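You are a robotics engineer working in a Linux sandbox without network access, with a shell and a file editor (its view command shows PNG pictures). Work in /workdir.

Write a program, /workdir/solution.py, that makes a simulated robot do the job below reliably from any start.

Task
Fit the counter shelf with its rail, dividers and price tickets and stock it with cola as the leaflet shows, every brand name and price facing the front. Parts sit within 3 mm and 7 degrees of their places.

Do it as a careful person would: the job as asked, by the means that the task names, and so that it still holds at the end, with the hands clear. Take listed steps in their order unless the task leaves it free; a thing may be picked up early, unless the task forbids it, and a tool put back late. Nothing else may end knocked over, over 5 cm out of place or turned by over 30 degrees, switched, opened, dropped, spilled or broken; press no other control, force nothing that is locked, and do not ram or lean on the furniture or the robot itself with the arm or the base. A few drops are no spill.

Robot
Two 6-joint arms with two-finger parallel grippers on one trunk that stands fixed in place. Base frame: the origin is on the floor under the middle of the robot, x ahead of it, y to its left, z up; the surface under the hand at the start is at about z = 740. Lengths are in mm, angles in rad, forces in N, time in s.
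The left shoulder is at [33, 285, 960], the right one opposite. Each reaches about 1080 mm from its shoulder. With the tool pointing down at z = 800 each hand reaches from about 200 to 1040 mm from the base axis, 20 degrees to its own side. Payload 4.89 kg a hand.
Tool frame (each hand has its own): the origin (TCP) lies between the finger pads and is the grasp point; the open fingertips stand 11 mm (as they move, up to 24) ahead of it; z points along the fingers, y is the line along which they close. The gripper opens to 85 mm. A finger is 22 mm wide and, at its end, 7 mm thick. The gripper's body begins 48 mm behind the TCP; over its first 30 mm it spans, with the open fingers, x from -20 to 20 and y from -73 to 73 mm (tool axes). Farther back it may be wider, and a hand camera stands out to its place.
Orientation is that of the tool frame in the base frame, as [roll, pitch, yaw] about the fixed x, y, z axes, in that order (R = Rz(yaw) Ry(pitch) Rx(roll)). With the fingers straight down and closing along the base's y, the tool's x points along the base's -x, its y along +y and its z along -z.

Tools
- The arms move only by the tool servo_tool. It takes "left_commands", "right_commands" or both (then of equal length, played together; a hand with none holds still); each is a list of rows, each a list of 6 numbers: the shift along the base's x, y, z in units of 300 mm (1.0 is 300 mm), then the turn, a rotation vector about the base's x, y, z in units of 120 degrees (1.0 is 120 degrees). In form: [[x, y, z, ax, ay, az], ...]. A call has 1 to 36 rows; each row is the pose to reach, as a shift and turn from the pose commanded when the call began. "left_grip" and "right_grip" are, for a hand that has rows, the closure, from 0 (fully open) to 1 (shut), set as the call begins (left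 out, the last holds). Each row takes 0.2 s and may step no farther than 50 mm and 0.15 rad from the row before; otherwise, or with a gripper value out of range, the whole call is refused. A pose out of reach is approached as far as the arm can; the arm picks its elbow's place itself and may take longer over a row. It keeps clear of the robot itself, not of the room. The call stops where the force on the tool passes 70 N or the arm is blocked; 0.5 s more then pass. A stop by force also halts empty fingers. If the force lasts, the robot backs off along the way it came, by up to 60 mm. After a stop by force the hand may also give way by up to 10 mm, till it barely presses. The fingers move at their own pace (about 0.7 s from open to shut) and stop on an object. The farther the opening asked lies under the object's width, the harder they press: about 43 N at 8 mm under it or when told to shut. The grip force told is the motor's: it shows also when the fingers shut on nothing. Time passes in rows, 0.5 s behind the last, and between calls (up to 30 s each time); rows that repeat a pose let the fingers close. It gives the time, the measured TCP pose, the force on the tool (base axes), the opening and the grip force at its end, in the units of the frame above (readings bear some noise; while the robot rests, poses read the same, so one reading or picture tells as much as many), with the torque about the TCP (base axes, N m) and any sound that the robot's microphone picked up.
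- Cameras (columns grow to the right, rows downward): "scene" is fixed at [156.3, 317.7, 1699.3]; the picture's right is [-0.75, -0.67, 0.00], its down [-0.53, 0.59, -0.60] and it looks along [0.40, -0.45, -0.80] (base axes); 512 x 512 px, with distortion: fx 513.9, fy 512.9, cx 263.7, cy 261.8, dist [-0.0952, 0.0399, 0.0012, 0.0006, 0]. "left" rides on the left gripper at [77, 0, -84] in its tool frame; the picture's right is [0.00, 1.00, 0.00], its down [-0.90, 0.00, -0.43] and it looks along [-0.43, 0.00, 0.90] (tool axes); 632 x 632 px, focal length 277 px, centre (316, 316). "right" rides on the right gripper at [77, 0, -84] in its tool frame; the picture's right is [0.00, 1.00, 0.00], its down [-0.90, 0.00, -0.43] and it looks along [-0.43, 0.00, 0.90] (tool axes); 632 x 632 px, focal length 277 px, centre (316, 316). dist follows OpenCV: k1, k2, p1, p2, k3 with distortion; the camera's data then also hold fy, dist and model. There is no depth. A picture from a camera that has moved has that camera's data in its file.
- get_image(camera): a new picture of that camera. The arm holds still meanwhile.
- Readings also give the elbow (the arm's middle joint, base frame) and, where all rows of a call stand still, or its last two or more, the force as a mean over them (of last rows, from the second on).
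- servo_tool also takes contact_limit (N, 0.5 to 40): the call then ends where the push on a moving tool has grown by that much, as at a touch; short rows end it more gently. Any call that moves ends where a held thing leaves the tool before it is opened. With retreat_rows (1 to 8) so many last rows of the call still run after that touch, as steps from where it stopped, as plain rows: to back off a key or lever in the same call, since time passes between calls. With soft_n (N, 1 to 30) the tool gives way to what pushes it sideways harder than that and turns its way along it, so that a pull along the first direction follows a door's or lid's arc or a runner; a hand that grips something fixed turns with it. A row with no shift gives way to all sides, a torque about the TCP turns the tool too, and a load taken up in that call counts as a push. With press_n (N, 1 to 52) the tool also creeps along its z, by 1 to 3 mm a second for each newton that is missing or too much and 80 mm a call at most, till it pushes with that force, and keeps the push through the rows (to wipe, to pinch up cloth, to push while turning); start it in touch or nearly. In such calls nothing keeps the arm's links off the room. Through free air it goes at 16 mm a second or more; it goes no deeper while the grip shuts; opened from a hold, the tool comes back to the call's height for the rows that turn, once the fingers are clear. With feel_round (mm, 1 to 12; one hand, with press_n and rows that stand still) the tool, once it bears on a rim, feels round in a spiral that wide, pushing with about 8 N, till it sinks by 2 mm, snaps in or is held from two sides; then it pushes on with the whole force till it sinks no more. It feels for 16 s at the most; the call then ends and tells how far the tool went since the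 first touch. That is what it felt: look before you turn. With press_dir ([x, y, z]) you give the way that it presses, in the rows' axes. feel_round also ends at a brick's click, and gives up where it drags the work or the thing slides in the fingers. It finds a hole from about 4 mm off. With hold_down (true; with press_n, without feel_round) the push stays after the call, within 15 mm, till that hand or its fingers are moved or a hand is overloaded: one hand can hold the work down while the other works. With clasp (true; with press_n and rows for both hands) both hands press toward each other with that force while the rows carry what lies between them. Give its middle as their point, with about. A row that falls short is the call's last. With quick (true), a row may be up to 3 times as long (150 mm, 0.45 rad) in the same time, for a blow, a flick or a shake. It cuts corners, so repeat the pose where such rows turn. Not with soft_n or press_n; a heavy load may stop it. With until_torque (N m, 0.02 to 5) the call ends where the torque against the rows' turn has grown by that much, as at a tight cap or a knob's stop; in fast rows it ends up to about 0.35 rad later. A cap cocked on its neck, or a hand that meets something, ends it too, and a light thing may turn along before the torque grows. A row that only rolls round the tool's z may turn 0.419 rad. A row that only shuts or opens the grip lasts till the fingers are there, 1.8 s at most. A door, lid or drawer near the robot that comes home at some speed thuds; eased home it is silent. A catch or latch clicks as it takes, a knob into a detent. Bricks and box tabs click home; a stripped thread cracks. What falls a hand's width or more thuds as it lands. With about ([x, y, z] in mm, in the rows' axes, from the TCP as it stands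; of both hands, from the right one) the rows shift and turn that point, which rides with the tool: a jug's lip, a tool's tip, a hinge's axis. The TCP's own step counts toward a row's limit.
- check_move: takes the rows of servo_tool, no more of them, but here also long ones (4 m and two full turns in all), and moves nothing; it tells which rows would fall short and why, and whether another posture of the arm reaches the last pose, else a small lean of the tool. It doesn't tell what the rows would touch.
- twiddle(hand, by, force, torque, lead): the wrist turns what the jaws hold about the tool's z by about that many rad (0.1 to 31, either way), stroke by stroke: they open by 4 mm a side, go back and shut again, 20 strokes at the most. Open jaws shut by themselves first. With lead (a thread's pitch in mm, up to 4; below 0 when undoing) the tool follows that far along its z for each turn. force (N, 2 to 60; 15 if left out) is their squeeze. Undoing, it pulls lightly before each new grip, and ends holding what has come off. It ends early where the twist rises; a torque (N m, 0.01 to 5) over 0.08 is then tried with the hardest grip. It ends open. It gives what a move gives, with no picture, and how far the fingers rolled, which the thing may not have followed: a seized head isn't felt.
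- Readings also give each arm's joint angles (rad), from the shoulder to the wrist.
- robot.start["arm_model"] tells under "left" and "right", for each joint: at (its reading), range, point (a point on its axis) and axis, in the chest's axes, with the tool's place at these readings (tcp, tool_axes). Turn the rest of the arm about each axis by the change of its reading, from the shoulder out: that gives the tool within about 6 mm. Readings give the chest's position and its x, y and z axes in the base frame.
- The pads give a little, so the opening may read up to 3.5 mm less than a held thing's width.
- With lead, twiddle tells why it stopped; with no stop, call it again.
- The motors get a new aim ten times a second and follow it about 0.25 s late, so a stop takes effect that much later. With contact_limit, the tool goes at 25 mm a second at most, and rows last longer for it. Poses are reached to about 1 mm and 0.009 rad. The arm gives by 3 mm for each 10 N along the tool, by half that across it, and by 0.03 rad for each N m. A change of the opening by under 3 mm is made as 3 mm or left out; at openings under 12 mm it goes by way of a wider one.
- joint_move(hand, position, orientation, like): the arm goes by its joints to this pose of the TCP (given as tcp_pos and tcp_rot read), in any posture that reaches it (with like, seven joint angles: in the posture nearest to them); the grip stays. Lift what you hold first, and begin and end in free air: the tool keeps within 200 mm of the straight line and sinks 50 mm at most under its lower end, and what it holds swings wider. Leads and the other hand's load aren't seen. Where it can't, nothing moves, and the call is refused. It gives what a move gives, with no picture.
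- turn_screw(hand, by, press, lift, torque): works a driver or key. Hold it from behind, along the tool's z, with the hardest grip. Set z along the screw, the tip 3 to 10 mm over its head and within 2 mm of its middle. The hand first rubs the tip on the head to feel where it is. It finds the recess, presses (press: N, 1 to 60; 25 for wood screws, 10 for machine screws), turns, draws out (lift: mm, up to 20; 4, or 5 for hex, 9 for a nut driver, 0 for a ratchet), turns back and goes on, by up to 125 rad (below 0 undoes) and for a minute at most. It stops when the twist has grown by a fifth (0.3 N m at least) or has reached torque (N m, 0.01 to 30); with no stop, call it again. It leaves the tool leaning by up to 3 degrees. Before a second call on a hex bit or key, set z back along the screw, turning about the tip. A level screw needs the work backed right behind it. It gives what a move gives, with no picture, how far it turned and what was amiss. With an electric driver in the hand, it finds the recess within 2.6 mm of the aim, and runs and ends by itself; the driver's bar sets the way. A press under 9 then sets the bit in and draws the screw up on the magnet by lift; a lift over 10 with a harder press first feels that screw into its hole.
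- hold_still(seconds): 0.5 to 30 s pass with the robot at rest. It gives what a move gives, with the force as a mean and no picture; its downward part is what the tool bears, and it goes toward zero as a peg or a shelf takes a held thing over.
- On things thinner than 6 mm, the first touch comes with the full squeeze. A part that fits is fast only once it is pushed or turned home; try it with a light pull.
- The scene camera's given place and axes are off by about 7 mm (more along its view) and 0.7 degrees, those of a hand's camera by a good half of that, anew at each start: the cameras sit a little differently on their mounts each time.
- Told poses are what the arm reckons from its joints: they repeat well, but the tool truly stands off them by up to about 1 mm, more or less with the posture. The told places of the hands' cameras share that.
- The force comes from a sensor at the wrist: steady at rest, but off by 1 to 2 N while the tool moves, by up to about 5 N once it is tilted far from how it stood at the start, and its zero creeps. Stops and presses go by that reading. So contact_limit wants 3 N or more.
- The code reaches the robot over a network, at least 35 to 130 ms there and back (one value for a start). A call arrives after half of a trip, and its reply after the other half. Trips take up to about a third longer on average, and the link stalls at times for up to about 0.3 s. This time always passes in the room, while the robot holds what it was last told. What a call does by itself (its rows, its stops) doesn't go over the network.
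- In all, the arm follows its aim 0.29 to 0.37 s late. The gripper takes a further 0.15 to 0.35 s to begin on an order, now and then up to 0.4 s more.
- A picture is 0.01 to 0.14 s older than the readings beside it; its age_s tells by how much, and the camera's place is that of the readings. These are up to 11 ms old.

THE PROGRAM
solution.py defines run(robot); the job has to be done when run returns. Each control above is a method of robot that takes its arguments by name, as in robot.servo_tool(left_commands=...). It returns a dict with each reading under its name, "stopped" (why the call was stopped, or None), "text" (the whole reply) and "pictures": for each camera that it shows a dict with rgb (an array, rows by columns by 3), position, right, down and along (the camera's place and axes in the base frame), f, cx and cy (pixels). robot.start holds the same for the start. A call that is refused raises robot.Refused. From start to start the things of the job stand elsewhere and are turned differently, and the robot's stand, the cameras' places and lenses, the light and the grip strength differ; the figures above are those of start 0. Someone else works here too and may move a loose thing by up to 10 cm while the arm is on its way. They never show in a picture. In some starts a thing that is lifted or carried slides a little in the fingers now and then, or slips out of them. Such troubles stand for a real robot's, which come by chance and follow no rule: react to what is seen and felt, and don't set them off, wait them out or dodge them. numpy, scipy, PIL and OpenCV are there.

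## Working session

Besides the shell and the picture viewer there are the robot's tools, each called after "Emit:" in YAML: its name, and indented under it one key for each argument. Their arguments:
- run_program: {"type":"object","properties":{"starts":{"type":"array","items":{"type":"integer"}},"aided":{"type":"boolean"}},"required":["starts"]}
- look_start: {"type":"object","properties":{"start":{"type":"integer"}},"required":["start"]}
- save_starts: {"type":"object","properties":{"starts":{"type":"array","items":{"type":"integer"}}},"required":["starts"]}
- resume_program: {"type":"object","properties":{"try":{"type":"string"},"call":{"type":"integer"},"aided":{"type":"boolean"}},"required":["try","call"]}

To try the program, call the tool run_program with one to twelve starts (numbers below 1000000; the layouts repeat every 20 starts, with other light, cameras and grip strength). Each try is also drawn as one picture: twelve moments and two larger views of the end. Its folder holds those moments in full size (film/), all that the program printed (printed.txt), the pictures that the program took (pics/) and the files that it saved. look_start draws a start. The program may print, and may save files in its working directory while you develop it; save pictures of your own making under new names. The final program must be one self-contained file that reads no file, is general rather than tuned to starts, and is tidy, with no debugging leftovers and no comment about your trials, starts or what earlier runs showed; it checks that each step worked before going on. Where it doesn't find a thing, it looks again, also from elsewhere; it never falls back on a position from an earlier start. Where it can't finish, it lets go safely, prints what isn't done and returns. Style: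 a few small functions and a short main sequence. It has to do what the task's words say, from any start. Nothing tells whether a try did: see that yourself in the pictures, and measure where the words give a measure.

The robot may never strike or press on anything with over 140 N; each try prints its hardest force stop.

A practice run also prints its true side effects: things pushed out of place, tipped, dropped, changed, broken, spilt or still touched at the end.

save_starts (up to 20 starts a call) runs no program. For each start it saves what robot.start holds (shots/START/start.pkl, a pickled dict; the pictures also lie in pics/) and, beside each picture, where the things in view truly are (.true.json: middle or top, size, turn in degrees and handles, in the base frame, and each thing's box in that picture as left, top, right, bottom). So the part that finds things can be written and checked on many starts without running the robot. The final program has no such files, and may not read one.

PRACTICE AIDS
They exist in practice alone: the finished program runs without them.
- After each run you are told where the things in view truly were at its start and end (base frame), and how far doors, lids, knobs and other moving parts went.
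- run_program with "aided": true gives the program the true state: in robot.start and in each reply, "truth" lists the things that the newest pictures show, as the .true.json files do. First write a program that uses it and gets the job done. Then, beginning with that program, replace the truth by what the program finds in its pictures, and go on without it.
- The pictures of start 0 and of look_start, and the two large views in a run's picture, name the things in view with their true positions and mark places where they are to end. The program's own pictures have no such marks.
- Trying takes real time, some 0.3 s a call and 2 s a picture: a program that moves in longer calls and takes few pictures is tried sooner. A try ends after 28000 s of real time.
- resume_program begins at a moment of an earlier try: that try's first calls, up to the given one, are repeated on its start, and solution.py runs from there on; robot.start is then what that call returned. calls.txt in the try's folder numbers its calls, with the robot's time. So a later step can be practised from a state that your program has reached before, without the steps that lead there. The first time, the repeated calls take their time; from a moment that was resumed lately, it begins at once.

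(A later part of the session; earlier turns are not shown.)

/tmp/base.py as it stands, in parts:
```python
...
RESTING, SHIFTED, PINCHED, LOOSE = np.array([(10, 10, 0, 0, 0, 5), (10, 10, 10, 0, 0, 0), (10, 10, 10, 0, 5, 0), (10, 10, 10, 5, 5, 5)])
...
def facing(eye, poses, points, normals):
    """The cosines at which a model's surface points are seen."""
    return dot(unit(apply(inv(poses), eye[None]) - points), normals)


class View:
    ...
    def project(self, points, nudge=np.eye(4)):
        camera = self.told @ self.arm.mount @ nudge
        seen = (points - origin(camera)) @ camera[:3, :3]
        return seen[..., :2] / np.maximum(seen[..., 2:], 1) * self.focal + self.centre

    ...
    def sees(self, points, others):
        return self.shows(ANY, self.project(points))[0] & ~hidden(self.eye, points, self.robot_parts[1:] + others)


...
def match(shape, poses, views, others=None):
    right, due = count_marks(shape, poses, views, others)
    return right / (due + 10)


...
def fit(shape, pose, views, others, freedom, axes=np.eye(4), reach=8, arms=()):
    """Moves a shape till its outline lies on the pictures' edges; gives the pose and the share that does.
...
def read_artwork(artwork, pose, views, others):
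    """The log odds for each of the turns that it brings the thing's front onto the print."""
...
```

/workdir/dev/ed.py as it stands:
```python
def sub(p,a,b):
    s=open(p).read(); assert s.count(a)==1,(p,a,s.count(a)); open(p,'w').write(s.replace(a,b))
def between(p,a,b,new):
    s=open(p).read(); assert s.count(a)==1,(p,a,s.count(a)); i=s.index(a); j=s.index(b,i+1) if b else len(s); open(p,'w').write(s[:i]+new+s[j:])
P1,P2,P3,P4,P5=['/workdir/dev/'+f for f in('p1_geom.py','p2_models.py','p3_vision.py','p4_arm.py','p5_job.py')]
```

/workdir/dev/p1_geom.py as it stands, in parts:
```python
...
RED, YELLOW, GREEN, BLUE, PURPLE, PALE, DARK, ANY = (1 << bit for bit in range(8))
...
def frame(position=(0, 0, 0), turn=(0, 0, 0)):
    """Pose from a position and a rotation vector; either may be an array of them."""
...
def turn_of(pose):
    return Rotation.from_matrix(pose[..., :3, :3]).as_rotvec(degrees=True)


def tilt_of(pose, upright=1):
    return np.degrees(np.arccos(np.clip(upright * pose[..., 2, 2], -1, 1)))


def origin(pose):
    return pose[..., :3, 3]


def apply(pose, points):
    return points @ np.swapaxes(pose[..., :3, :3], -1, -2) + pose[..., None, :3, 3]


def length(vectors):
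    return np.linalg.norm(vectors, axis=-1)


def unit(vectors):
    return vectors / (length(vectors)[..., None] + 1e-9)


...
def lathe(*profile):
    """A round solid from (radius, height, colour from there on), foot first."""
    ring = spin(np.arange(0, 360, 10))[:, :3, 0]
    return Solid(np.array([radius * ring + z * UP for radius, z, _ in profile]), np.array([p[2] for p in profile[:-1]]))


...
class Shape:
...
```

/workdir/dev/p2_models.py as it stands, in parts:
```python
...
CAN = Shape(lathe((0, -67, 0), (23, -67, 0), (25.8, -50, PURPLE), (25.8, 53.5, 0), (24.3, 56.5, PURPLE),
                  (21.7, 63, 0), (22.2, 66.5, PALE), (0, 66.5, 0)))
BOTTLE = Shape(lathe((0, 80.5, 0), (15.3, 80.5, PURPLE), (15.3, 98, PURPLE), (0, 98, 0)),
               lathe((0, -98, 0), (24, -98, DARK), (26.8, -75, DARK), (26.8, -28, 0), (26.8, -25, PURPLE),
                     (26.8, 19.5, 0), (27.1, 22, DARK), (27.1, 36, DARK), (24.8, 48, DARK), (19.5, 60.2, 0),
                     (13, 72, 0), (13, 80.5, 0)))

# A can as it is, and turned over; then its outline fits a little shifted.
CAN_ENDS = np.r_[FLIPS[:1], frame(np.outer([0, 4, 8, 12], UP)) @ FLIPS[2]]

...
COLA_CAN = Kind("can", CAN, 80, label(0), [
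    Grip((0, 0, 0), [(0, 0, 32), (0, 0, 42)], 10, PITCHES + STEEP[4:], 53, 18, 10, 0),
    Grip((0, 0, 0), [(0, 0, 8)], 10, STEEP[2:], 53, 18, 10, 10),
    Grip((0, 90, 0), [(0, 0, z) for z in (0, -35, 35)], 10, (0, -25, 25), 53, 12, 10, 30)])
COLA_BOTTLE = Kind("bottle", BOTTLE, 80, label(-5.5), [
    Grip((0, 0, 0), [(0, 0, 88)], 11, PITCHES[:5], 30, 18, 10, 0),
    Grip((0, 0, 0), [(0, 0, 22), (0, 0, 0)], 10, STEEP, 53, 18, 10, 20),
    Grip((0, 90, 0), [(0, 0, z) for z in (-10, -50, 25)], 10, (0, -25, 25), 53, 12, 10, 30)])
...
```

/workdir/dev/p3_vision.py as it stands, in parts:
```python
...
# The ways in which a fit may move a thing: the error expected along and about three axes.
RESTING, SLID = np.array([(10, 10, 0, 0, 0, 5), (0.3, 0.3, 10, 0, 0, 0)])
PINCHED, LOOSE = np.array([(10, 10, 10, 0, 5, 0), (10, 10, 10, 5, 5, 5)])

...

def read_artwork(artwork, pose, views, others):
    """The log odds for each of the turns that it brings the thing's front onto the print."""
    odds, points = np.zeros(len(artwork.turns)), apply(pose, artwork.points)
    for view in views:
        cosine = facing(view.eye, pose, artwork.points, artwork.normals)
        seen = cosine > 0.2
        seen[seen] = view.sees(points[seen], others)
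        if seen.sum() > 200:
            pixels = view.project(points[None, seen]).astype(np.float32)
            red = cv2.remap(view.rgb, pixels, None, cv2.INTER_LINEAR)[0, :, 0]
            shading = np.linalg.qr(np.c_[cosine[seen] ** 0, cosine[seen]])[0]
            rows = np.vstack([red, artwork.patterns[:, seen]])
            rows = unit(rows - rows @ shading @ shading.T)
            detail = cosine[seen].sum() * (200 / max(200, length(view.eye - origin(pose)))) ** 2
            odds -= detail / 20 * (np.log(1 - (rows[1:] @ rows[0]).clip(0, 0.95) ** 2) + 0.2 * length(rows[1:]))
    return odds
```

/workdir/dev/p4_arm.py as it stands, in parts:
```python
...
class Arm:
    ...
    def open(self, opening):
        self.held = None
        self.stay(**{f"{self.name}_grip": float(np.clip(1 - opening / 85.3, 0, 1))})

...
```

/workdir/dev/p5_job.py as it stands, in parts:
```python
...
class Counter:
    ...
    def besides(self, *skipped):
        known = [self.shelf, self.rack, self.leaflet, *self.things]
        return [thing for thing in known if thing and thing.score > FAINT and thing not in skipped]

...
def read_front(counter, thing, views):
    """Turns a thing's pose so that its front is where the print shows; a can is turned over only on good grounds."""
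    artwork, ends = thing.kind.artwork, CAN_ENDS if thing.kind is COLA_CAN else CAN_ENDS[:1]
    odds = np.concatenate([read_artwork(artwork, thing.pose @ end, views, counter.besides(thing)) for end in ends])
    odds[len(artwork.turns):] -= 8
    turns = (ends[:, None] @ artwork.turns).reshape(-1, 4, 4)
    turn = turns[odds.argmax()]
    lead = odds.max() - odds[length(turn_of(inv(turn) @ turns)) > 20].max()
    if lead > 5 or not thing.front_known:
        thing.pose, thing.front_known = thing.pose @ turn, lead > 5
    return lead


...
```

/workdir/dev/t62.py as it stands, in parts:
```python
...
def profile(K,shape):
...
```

```bash
cd /workdir/dev; cat > t63.py <<'EOF'
exec(open("/workdir/dev/t62.py").read().split("if __name__=='__main__': prof")[0])
B2 = Shape(lathe((0, 80.5, 0), (15.3, 80.5, PURPLE), (15.3, 98, PURPLE), (0, 98, 0)),
               lathe((0, -98, 0), (20, -98, DARK), (24.7, -85, DARK), (25.7, -72, DARK), (24.7, -48, DARK), (25.3, -29, 0), (26.5, -25, PURPLE),
                     (26.5, 19.5, 0), (26, 22, DARK), (26, 34, DARK), (23, 48, DARK), (18.3, 60.2, 0),
                     (13, 72, 0), (13, 80.5, 0)))
def evaluate(K,shape,held=True,verbose=False):
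    E=[]
    for q in Q:
        if q['kind'] is not K or q['held']!=held: continue
        p,sup=fit(shape,q['pose'],q['views'],[],LOOSE if held else RESTING); k=np.arange(-30,31)%360
        o=read_artwork(K.artwork,p,q['views'],[]); o2=o3=0
        for v in q['views']:
            o2=o2+read_artwork(K.artwork,fit(shape,p,[v],[],np.array([2,2,2,0,0,0.]),reach=4)[0],[v],[])
            o3=o3+read_artwork(K.artwork,fit(shape,p,[v],[],np.array([2,2,0,0,0,0.]),frame(origin(p),turn_of(v.told)),reach=4)[0],[v],[])
        E.append([q['err']]+[q['err']+x[k].argmax()-30 for x in(o,o2,o3)]+[sup*match(shape,p,q['views'],[])])
        if verbose: print(q['run'],q['n'],np.round(E[-1],2),origin(p-q['pose']).round(1))
    E=np.array(E); print(K.name,held,'mean',E.mean(0).round(2),'sd',E.std(0).round(2),'max',abs(E).max(0).round(1))
if __name__=='__main__':
    profile(COLA_BOTTLE,B2)
    evaluate(COLA_BOTTLE,BOTTLE); evaluate(COLA_BOTTLE,B2,True,True); evaluate(COLA_BOTTLE,BOTTLE,False); evaluate(COLA_BOTTLE,B2,False); evaluate(COLA_CAN,CAN); evaluate(COLA_CAN,CAN,False)
EOF
python t63.py
```

```text
side -98.0 13 r 20.5 [-4.7 -3.6 -3.1]
side -91.0 20 r 22.4 [-2.9 -2.5 -1.6]
side -84.0 20 r 24.7 [-1.2 -0.3  0.2]
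side -77.0 17 r 25.3 [-0.9  0.2  0.6]
side -70.0 19 r 25.6 [-0.8 -0.2  0.3]
side -63.0 16 r 25.3 [-0.3  0.2  1. ]
side -56.0 18 r 25.0 [-0.6 -0.   0.9]
side -49.0 19 r 24.8 [-0.9 -0.5  0. ]
side -42.0 14 r 24.9 [-0.6 -0.2  0.3]
side -35.0 1 r 25.1 [0.4 0.4 0.4]
side -21.0 14 r 26.5 [-2.2  0.1  0.5]
side -14.0 15 r 26.5 [-2.3 -1.3  0.2]
side 7.0 19 r 26.5 [-0.8 -0.1  0.5]
side 14.0 18 r 26.5 [-0.7 -0.2  0.4]
side 21.0 20 r 26.2 [-0.3 -0.1  0.1]
side 28.0 20 r 26.0 [-0.1  0.1  0.4]
side 35.0 20 r 25.6 [-0.5  0.   0.2]
side 42.0 20 r 24.2 [-0.4 -0.1  0.2]
side 49.0 18 r 22.5 [-0.3  0.1  0.3]
side 56.0 10 r 19.7 [-0.   0.4  0.4]
ring -98.0 10 [-5.8 -5.5 -1.   3.5  3.7]
ring -29.0 20 [-1.4 -1.1 -1.  -0.6 -0.2]
ring -25.0 20 [-0.2 -0.1  0.1  0.3  0.6]
ring 19.5 20 [1.9 2.  2.1 2.3 2.5]
ring 22.0 20 [-0.2  0.1  0.2  0.3  0.3]
ring 60.2 20 [-0.4 -0.3 -0.2 -0.1 -0. ]
ring 80.5 20 [-0.5 -0.4 -0.3 -0.2 -0.1]
ring 98.0 20 [0.  0.1 0.2 0.6 0.8]
bottle True mean [-0.6  -2.11 -2.35 -2.3   0.29] sd [2.22 1.85 1.3  1.41 0.03] max [5.9 6.7 4.7 4.7 0.4]
029_start131 371 [-4.   -3.   -1.   -1.    0.29] [-1.4  0.2  0.4]
029_start131 407 [-5.9  -1.9  -0.9  -0.9   0.33] [-1.3  1.   0.4]
029_start131 529 [-3.1  -1.1  -1.1  -1.1   0.33] [-1.8  0.3  0.2]
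029_start131 573 [-4.7  -3.7  -2.7  -2.7   0.36] [-1.5  0.  -0. ]
029_start113 381 [ 1.4  -0.6  -1.6  -1.6   0.27] [-0.9 -0.2 -0.2]
029_start113 421 [2.2  0.2  0.2  0.2  0.31] [-2.4 -0.8  0.1]
029_start113 551 [ 1.    0.   -1.    0.    0.28] [-1.3 -0.3  0.1]
029_start113 591 [ 0.3  -0.7  -2.7  -1.7   0.31] [-2.  -0.4  0.3]
029_start119 549 [ 1.6  -0.4  -0.4  -0.4   0.27] [-0.1 -0.4  0.2]
029_start119 583 [ 0.9  -0.1  -0.1  -0.1   0.29] [-1.8 -1.1  0.1]
029_start119 715 [ 0.   -2.   -2.   -2.    0.32] [-0.5 -0.5  0.3]
029_start119 839 [1.2  1.2  0.2  0.2  0.28] [-2.1 -0.5  1.5]
029_start115 364 [-0.6  -0.6  -0.6  -0.6   0.32] [-0.8 -0.2  0.8]
029_start115 398 [-1.8   0.2  -0.8  -0.8   0.35] [-1.9  0.4  0.7]
029_start115 522 [-1.6  -1.6  -2.6  -2.6   0.34] [-2.  -0.4  0.4]
029_start115 562 [-0.7   0.3  -0.7  -0.7   0.33] [-1.5  0.   0.6]
029_start128 456 [ 1.    0.   -1.   -1.    0.24] [-2.3 -1.7 -0.3]
029_start128 492 [ 1.1  -0.9   0.1   1.1   0.34] [-1.8 -1.  -0.4]
029_start128 618 [ 0.8  -0.2  -2.2  -1.2   0.27] [-2.3 -1.  -0.5]
029_start128 658 [-1.2 -0.2 -2.2 -2.2  0.3] [-0.8 -0.2  0. ]
bottle True mean [-0.6  -0.76 -1.16 -0.96  0.31] sd [2.22 1.15 0.94 0.96 0.03] max [5.9 3.7 2.7 2.7 0.4]
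bottle False mean [ 0.54  0.5  -0.   -0.05  0.32] sd [1.67 1.61 0.91 0.76 0.04] max [3.  3.  2.  1.9 0.4]
bottle False mean [0.54 0.6  0.1  0.3  0.29] sd [1.67 1.11 0.73 0.68 0.02] max [3.  2.  2.  2.  0.3]
can True mean [-0.83 -0.43 -0.38 -0.33  0.55] sd [1.1  1.01 0.87 0.98 0.04] max [2.4 2.  2.1 2.1 0.6]
can False mean [-1.1  -1.3  -0.25 -0.15  0.55] sd [1.79 1.74 0.68 0.83 0.04] max [4.  4.  1.  2.  0.7]
```

```bash
cd /workdir/dev; cat > t64.py <<'EOF'
exec(open("/workdir/dev/t63.py").read().split("if __name__=='__main__':\n    prof")[0])
B3 = Shape(lathe((0, 80.5, 0), (15.3, 80.5, PURPLE), (15.3, 98, PURPLE), (0, 98, 0)),
               lathe((0, -98, 0), (15, -98, DARK), (24.7, -85, DARK), (25.7, -72, DARK), (24.6, -48, DARK), (25.7, -30, 0), (26.6, -25, PURPLE),
                     (26.6, 21.5, 0), (26, 22, DARK), (26, 34, DARK), (23, 48, DARK), (18.7, 60.2, 0),
                     (13, 72, 0), (13, 80.5, 0)))
if __name__=='__main__':
    profile(COLA_BOTTLE,B3)
    evaluate(COLA_BOTTLE,B3,True,True); evaluate(COLA_BOTTLE,B3,False)
    profile(COLA_CAN,CAN)
EOF
python t64.py
```

```text
side -84.0 19 r 24.6 [-1.2  0.2  0.6]
side -77.0 18 r 25.3 [-0.8  0.1  0.7]
side -70.0 17 r 25.6 [-0.7 -0.3  0. ]
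side -63.0 16 r 25.3 [-0.3  0.2  0.7]
side -56.0 16 r 24.9 [-0.6  0.   1. ]
side -49.0 19 r 24.7 [-0.8 -0.5  0.2]
side -42.0 10 r 25.0 [-0.3 -0.1  0.3]
side -35.0 1 r 25.4 [0.8 0.8 0.8]
side -21.0 16 r 26.6 [-2.3 -0.5  0.2]
side -14.0 16 r 26.6 [-3.1 -0.3  0.2]
side 0.0 3 r 26.6 [0.1 0.9 1. ]
side 7.0 20 r 26.6 [-0.5 -0.3  0.2]
side 14.0 9 r 26.6 [-2.3 -0.7 -0. ]
side 21.0 19 r 26.3 [0.1 0.1 0.5]
side 28.0 20 r 26.0 [-0.1  0.1  0.6]
side 35.0 20 r 25.6 [-0.5  0.   0.2]
side 42.0 19 r 24.2 [-0.4 -0.2  0.1]
side 49.0 20 r 22.5 [-0.5 -0.   0.2]
side 56.0 12 r 20.0 [-0.6 -0.   0.4]
ring -85.0 3 [-1.4 -1.  -0.5 -0.   0.2]
ring -30.0 20 [-0.8 -0.6 -0.4 -0.3 -0. ]
ring -25.0 20 [0.1 0.3 0.5 0.8 1.1]
ring 21.5 20 [-1.2  0.   0.2  0.3  0.5]
ring 22.0 20 [0.1 0.2 0.5 0.6 0.7]
ring 60.2 20 [-0.5 -0.3 -0.2 -0.1 -0. ]
ring 80.5 20 [-0.4 -0.3 -0.1 -0.1 -0. ]
ring 98.0 20 [-0.2 -0.1 -0.   0.2  0.4]
029_start131 371 [-4.   -3.   -1.   -1.    0.36] [-0.8  0.4  0.4]
029_start131 407 [-5.9  -1.9  -0.9  -0.9   0.42] [-1.   1.1  0.4]
029_start131 529 [-3.1  -1.1  -1.1  -1.1   0.41] [-1.5  0.4  0.3]
029_start131 573 [-4.7  -3.7  -2.7  -2.7   0.42] [-1.   0.1  0. ]
029_start113 381 [ 1.4   0.4  -1.6  -1.6   0.36] [-0.3  0.  -0.2]
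029_start113 421 [2.2  0.2  0.2  0.2  0.38] [-1.3 -0.4  0.2]
029_start113 551 [ 1.    0.   -1.   -1.    0.37] [-0.9 -0.3  0.1]
029_start113 591 [ 0.3   1.3  -0.7  -0.7   0.37] [-0.4  0.5  0.4]
029_start119 549 [ 1.6   0.6  -0.4  -0.4   0.39] [ 0.2 -0.3  0.5]
029_start119 583 [ 0.9   0.9  -0.1  -0.1   0.37] [-1.3 -0.7  0.4]
029_start119 715 [ 0.   -1.   -2.   -2.    0.41] [-0.2 -0.3  0.3]
029_start119 839 [1.2  1.2  0.2  0.2  0.35] [-1.5 -0.3  1.1]
029_start115 364 [-0.6  -0.6   0.4   0.4   0.44] [-0.4 -0.1  0.7]
029_start115 398 [-1.8   0.2   0.2   0.2   0.47] [-0.9  0.6  0.6]
029_start115 522 [-1.6  -1.6  -1.6  -1.6   0.38] [-1.1 -0.1  0.5]
029_start115 562 [-0.7   0.3  -0.7  -0.7   0.41] [-1.1  0.2  0.5]
029_start128 456 [ 1.    0.   -1.   -1.    0.31] [-1.3 -1.1 -0.2]
029_start128 492 [1.1  0.1  0.1  0.1  0.39] [-1.5 -0.7 -0.5]
029_start128 618 [ 0.8  -0.2  -1.2  -1.2   0.35] [-1.4 -0.7 -0.5]
029_start128 658 [-1.2  -0.2  -2.2  -1.2   0.38] [-0.8 -0.1  0.1]
bottle True mean [-0.6  -0.41 -0.86 -0.8   0.39] sd [2.22 1.28 0.85 0.8  0.04] max [5.9 3.7 2.7 2.7 0.5]
bottle False mean [0.54 0.45 0.25 0.3  0.38] sd [1.67 0.96 0.81 0.76 0.04] max [3.  2.  2.  2.  0.5]
side -49.0 20 r 25.8 [-0.3  0.1  0.5]
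side -42.0 20 r 25.8 [-0.4  0.   0.9]
side -35.0 20 r 25.8 [-0.1  0.7  1.2]
side -28.0 20 r 25.8 [-0.1  0.5  0.8]
side -21.0 20 r 25.8 [-0.7  0.1  0.6]
side -14.0 14 r 25.8 [-1.6  0.4  0.8]
side -7.0 20 r 25.8 [0.3 0.5 0.7]
side 0.0 2 r 25.8 [0.5 0.5 0.6]
side 7.0 3 r 25.8 [-0.9  1.   1.5]
side 14.0 3 r 25.8 [-0.7 -0.6 -0. ]
side 56.0 4 r 23.9 [-0.6 -0.3  0. ]
side 63.0 7 r 22.6 [-0.2 -0.   0. ]
ring -50.0 20 [-0.3 -0.1 -0.1 -0.1  0. ]
ring 53.5 20 [0.  0.2 0.3 0.4 0.5]
ring 56.5 20 [-0.3 -0.3 -0.1 -0.   0.1]
ring 63.0 20 [-0.5 -0.4 -0.2 -0.1  0. ]
ring 66.5 20 [0.2 0.5 1.7 2.7 3. ]
```

```bash
cd /workdir/dev; cat > /tmp/e3.py <<'EOF'
from ed import *
between(P2, '               lathe((0, -98, 0), (24, -98, DARK)', '\n# A can as it is', '''               lathe((0, -98, 0), (15, -98, DARK), (24.7, -85, DARK), (25.7, -72, DARK), (24.6, -48, DARK),
                     (25.7, -30, 0), (26.6, -25, PURPLE), (26.6, 21.5, 0), (26, 22, DARK), (26, 34, DARK),
                     (23, 48, DARK), (18.7, 60.2, 0), (13, 72, 0), (13, 80.5, 0)))
''')
sub(P3, '''RESTING, SLID = np.array([(10, 10, 0, 0, 0, 5), (0.3, 0.3, 10, 0, 0, 0)])
''', '''RESTING, SLID, SHIFTED = np.array([(10, 10, 0, 0, 0, 5), (0.3, 0.3, 10, 0, 0, 0), (2, 2, 2, 0, 0, 0)])
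''')
between(P3, 'def read_artwork(', None, '''def read_artwork(artwork, pose, view, others):
    """The log odds for each of the turns that it brings the thing's front onto the print."""
    points, cosine = apply(pose, artwork.points), facing(view.eye, pose, artwork.points, artwork.normals)
    seen = cosine > 0.2
    seen[seen] = view.sees(points[seen], others)
    if seen.sum() <= 200:
        return np.zeros(len(artwork.turns))
    red = cv2.remap(view.rgb, view.project(points[None, seen]).astype(np.float32), None, cv2.INTER_LINEAR)[0, :, 0]
    shading = np.linalg.qr(np.c_[cosine[seen] ** 0, cosine[seen]])[0]
    rows = np.vstack([red, artwork.patterns[:, seen]])
    rows = unit(rows - rows @ shading @ shading.T)
    detail = cosine[seen].sum() * (200 / max(200, length(view.eye - origin(pose)))) ** 2
    return -detail / 20 * (np.log(1 - (rows[1:] @ rows[0]).clip(0, 0.95) ** 2) + 0.2 * length(rows[1:]))
''')
sub(P5, '''    odds = np.concatenate([read_artwork(artwork, thing.pose @ end, views, counter.besides(thing)) for end in ends])
    odds[len(artwork.turns):] -= 8
''', '''    odds, others = np.repeat(-8.0 * (tilt_of(ends) > 90), len(artwork.turns)), counter.besides(thing)
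    for view in views:
        as_seen = fit(thing.shape, thing.pose, [view], others, SHIFTED, reach=4)[0]
        odds += np.concatenate([read_artwork(artwork, as_seen @ end, view, others) for end in ends])
''')
EOF
PYTHONPATH=. python /tmp/e3.py; (python replay.py 029_start131 029_start113 029_start128 > /tmp/a1.txt 2>&1 & python replay.py 029_start119 029_start115 > /tmp/a2.txt 2>&1; wait); cat /tmp/a1.txt /tmp/a2.txt | grep -E "bottle|ticket|SURVEYED|Error" | sed -E 's/\[0\.[0-9, .]*\] //; s/ r\[[^]]*\]//' | cut -c1-130
```

```text
[66 12s]   measure bottle 0.62 [859.6 447.  838. ] lead 23 14 ERR [-0.4  1.   0. ] yaw 0.7 tilt 0.0/0
[66 13s]   measure bottle 0.58 [661.6 259.8 838. ] lead 103 14 ERR [-0.4 -0.2  0. ] yaw -0.7 tilt 0.0/0
[66 15s]   measure bottle 0.57 [842.1  76.3 838. ] lead 103 14 ERR [0.1 0.3 0. ] yaw -0.4 tilt 0.0/0
[66 17s]   measure bottle 0.59 [805.7 256.1 838. ] lead 51 14 ERR [-0.3  0.1  0. ] yaw -0.6 tilt 0.0/0
[66 50s]   measure yellow ticket 0.77 [ 471.8 -189.4  773. ] lead 15 14 ERR [-0.2  0.6  0. ] yaw -0.0 tilt 0.0/0
[66 54s]   measure green ticket 0.71 [473.6 -94.4 773. ] lead 23 14 ERR [0.6 0.6 0. ] yaw -0.2 tilt 0.0/0
[66 59s] SURVEYED [677.5   0.4 740. ] ERR yaw -0.0 tilt 0.0/0 ['[-3.7  1.8  1.5] r[-0.2  0.1  0.6]', '[-3.4  2.3 -6. ] r[ 0.2 -0.2
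[68 71s]   measure bottle 0.61 [640.2 383.8 838. ] lead 35 14 ERR [-0.8 -0.2  0. ] yaw -0.4 tilt 0.0/0
[68 73s]   measure bottle 0.58 [731.7 184.4 838. ] lead 38 14 ERR [-0.3  0.4  0. ] yaw -0.3 tilt 0.0/0
[68 74s]   measure bottle 0.50 [553.8 419.1 838. ] lead 13 14 ERR [-0.2 -0.9  0. ] yaw -0.7 tilt 0.0/0
[68 76s]   measure bottle 0.46 [428.  268.1 838. ] lead 60 14 ERR [ 1.  -0.9  0. ] yaw -1.0 tilt 0.0/0
[68 108s]   measure yellow ticket 0.44 [ 357.6 -141.9  771. ] lead 18 14 ERR [ 0.6 -0.9 -2. ] yaw 0.2 tilt 0.0/0
[68 112s]   measure green ticket 0.57 [362.2 -46.8 773. ] lead 23 14 ERR [0.2 0.2 0. ] yaw -0.0 tilt 0.0/0
[68 117s] SURVEYED [577.4  -0.2 740. ] ERR [ 0.4 -0.2  0. ] yaw -0.0 tilt 0.0/0 ['[-0.   0.8 -7.6] r[ 0.6 -0.   0.1]', '[-2.4 -1.8
[66 128s]   measure bottle 0.58 [593.7 515.3 838. ] lead 15 14 ERR [ 0.7 -0.7  0. ] yaw -0.4 tilt 0.0/0
[66 129s]   measure bottle 0.57 [653.3 362.7 838. ] lead 68 14 ERR [ 0.3 -1.3  0. ] yaw -1.2 tilt 0.0/0
[66 130s]   measure bottle 0.53 [519.1 316.1 838. ] lead 39 14 ERR [ 0.1 -0.9  0. ] yaw -1.6 tilt 0.0/0
[66 132s]   measure bottle 0.50 [826.9 -43.6 838. ] lead 94 14 ERR [-1.1 -0.6  0. ] yaw -0.5 tilt 0.0/0
[66 162s]   measure yellow ticket 0.74 [464.  -90.2 773. ] lead 20 14 ERR [ 0.  -0.2  0. ] yaw -0.2 tilt 0.0/0
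[66 166s]   measure green ticket 0.76 [464.3   5.1 773. ] lead 25 14 ERR [0.3 0.1 0. ] yaw -0.0 tilt 0.0/0
[66 171s] SURVEYED [677.1  49.4 740. ] ERR [ 0.1 -0.6  0. ] yaw -0.1 tilt 0.0/0 ['[-1.1  1.7 -2.5] r[-0.2 -0.   0.2]', '[-1.4  1.2
[66 12s]   measure bottle 0.61 [648.4 349.3 838. ] lead 79 14 ERR [-0.6 -0.7  0. ] yaw -1.1 tilt 0.0/0
[66 14s]   measure bottle 0.53 [771.6 236.4 838. ] lead 54 14 ERR [-0.4  0.4  0. ] yaw -0.9 tilt 0.0/0
[66 16s]   measure bottle 0.51 [498.9 401.1 838. ] lead 39 14 ERR [-0.1 -0.9  0. ] yaw -1.7 tilt 0.0/0
[66 17s]   measure bottle 0.56 [622.3 525.  838. ] lead 11 14 ERR [ 0.3 -1.   0. ] yaw 0.3 tilt 0.0/0
[66 50s]   measure yellow ticket 0.46 [380.  -92.8 773. ] lead 16 14 ERR [1.  0.2 0. ] yaw 0.6 tilt 0.0/0
[66 54s]   measure green ticket 0.61 [377.7   2.2 773. ] lead 25 14 ERR [0.7 0.2 0. ] yaw 0.1 tilt 0.0/0
[66 59s] SURVEYED [577.2  50.1 740. ] rERR [0.2 0.1 0. ] yaw 0.0 tilt 0.0/0 ['[3.7 1.5 3.3]', '[-4.8  0.1  9.1] r[0.  0.1 0.2]'] 1
[68 70s]   measure bottle 0.61 [776.4 310.1 838. ] lead 22 14 ERR [-0.6  0.1  0. ] yaw -1.4 tilt 0.0/0
[68 72s]   measure bottle 0.60 [658.8 501.2 838. ] lead 14 14 ERR [-0.2 -0.8 -0. ] yaw -1.3 tilt 0.0/0
[68 73s]   measure bottle 0.56 [439.8 420.3 838. ] lead 13 14 ERR [-0.2 -0.7  0. ] yaw 0.1 tilt 0.0/0
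[68 75s]   measure bottle 0.54 [793.9 134.2 838. ] lead 90 14 ERR [-1.1  0.2  0. ] yaw 0.3 tilt 0.0/0
[68 107s]   measure yellow ticket 0.43 [434.3 -54.  773. ] lead 19 14 ERR [ 0.3 -0.   0. ] yaw 0.0 tilt 0.0/0
[68 112s]   measure green ticket 0.70 [421.3  39.9 773. ] lead 23 14 ERR [ 0.3 -0.1  0. ] yaw 0.1 tilt 0.0/0
[68 116s] SURVEYED [627.1  50.1 740. ] rERR [0.1 0.1 0. ] yaw 0.0 tilt 0.0/0 ['[-1.2  5.5  3.2]', '[-0.1 -1.6 -6.6] r[ 0.3 -0.4  0
```

```bash
cd /workdir; cat dev/p[1-5]_*.py > solution.py; python -c "import solution"; awk 'length>120' solution.py | wc -l; mkdir -p /tmp/bak30; cp dev/p[1-5]_*.py /tmp/bak30/
```

```text
0
```

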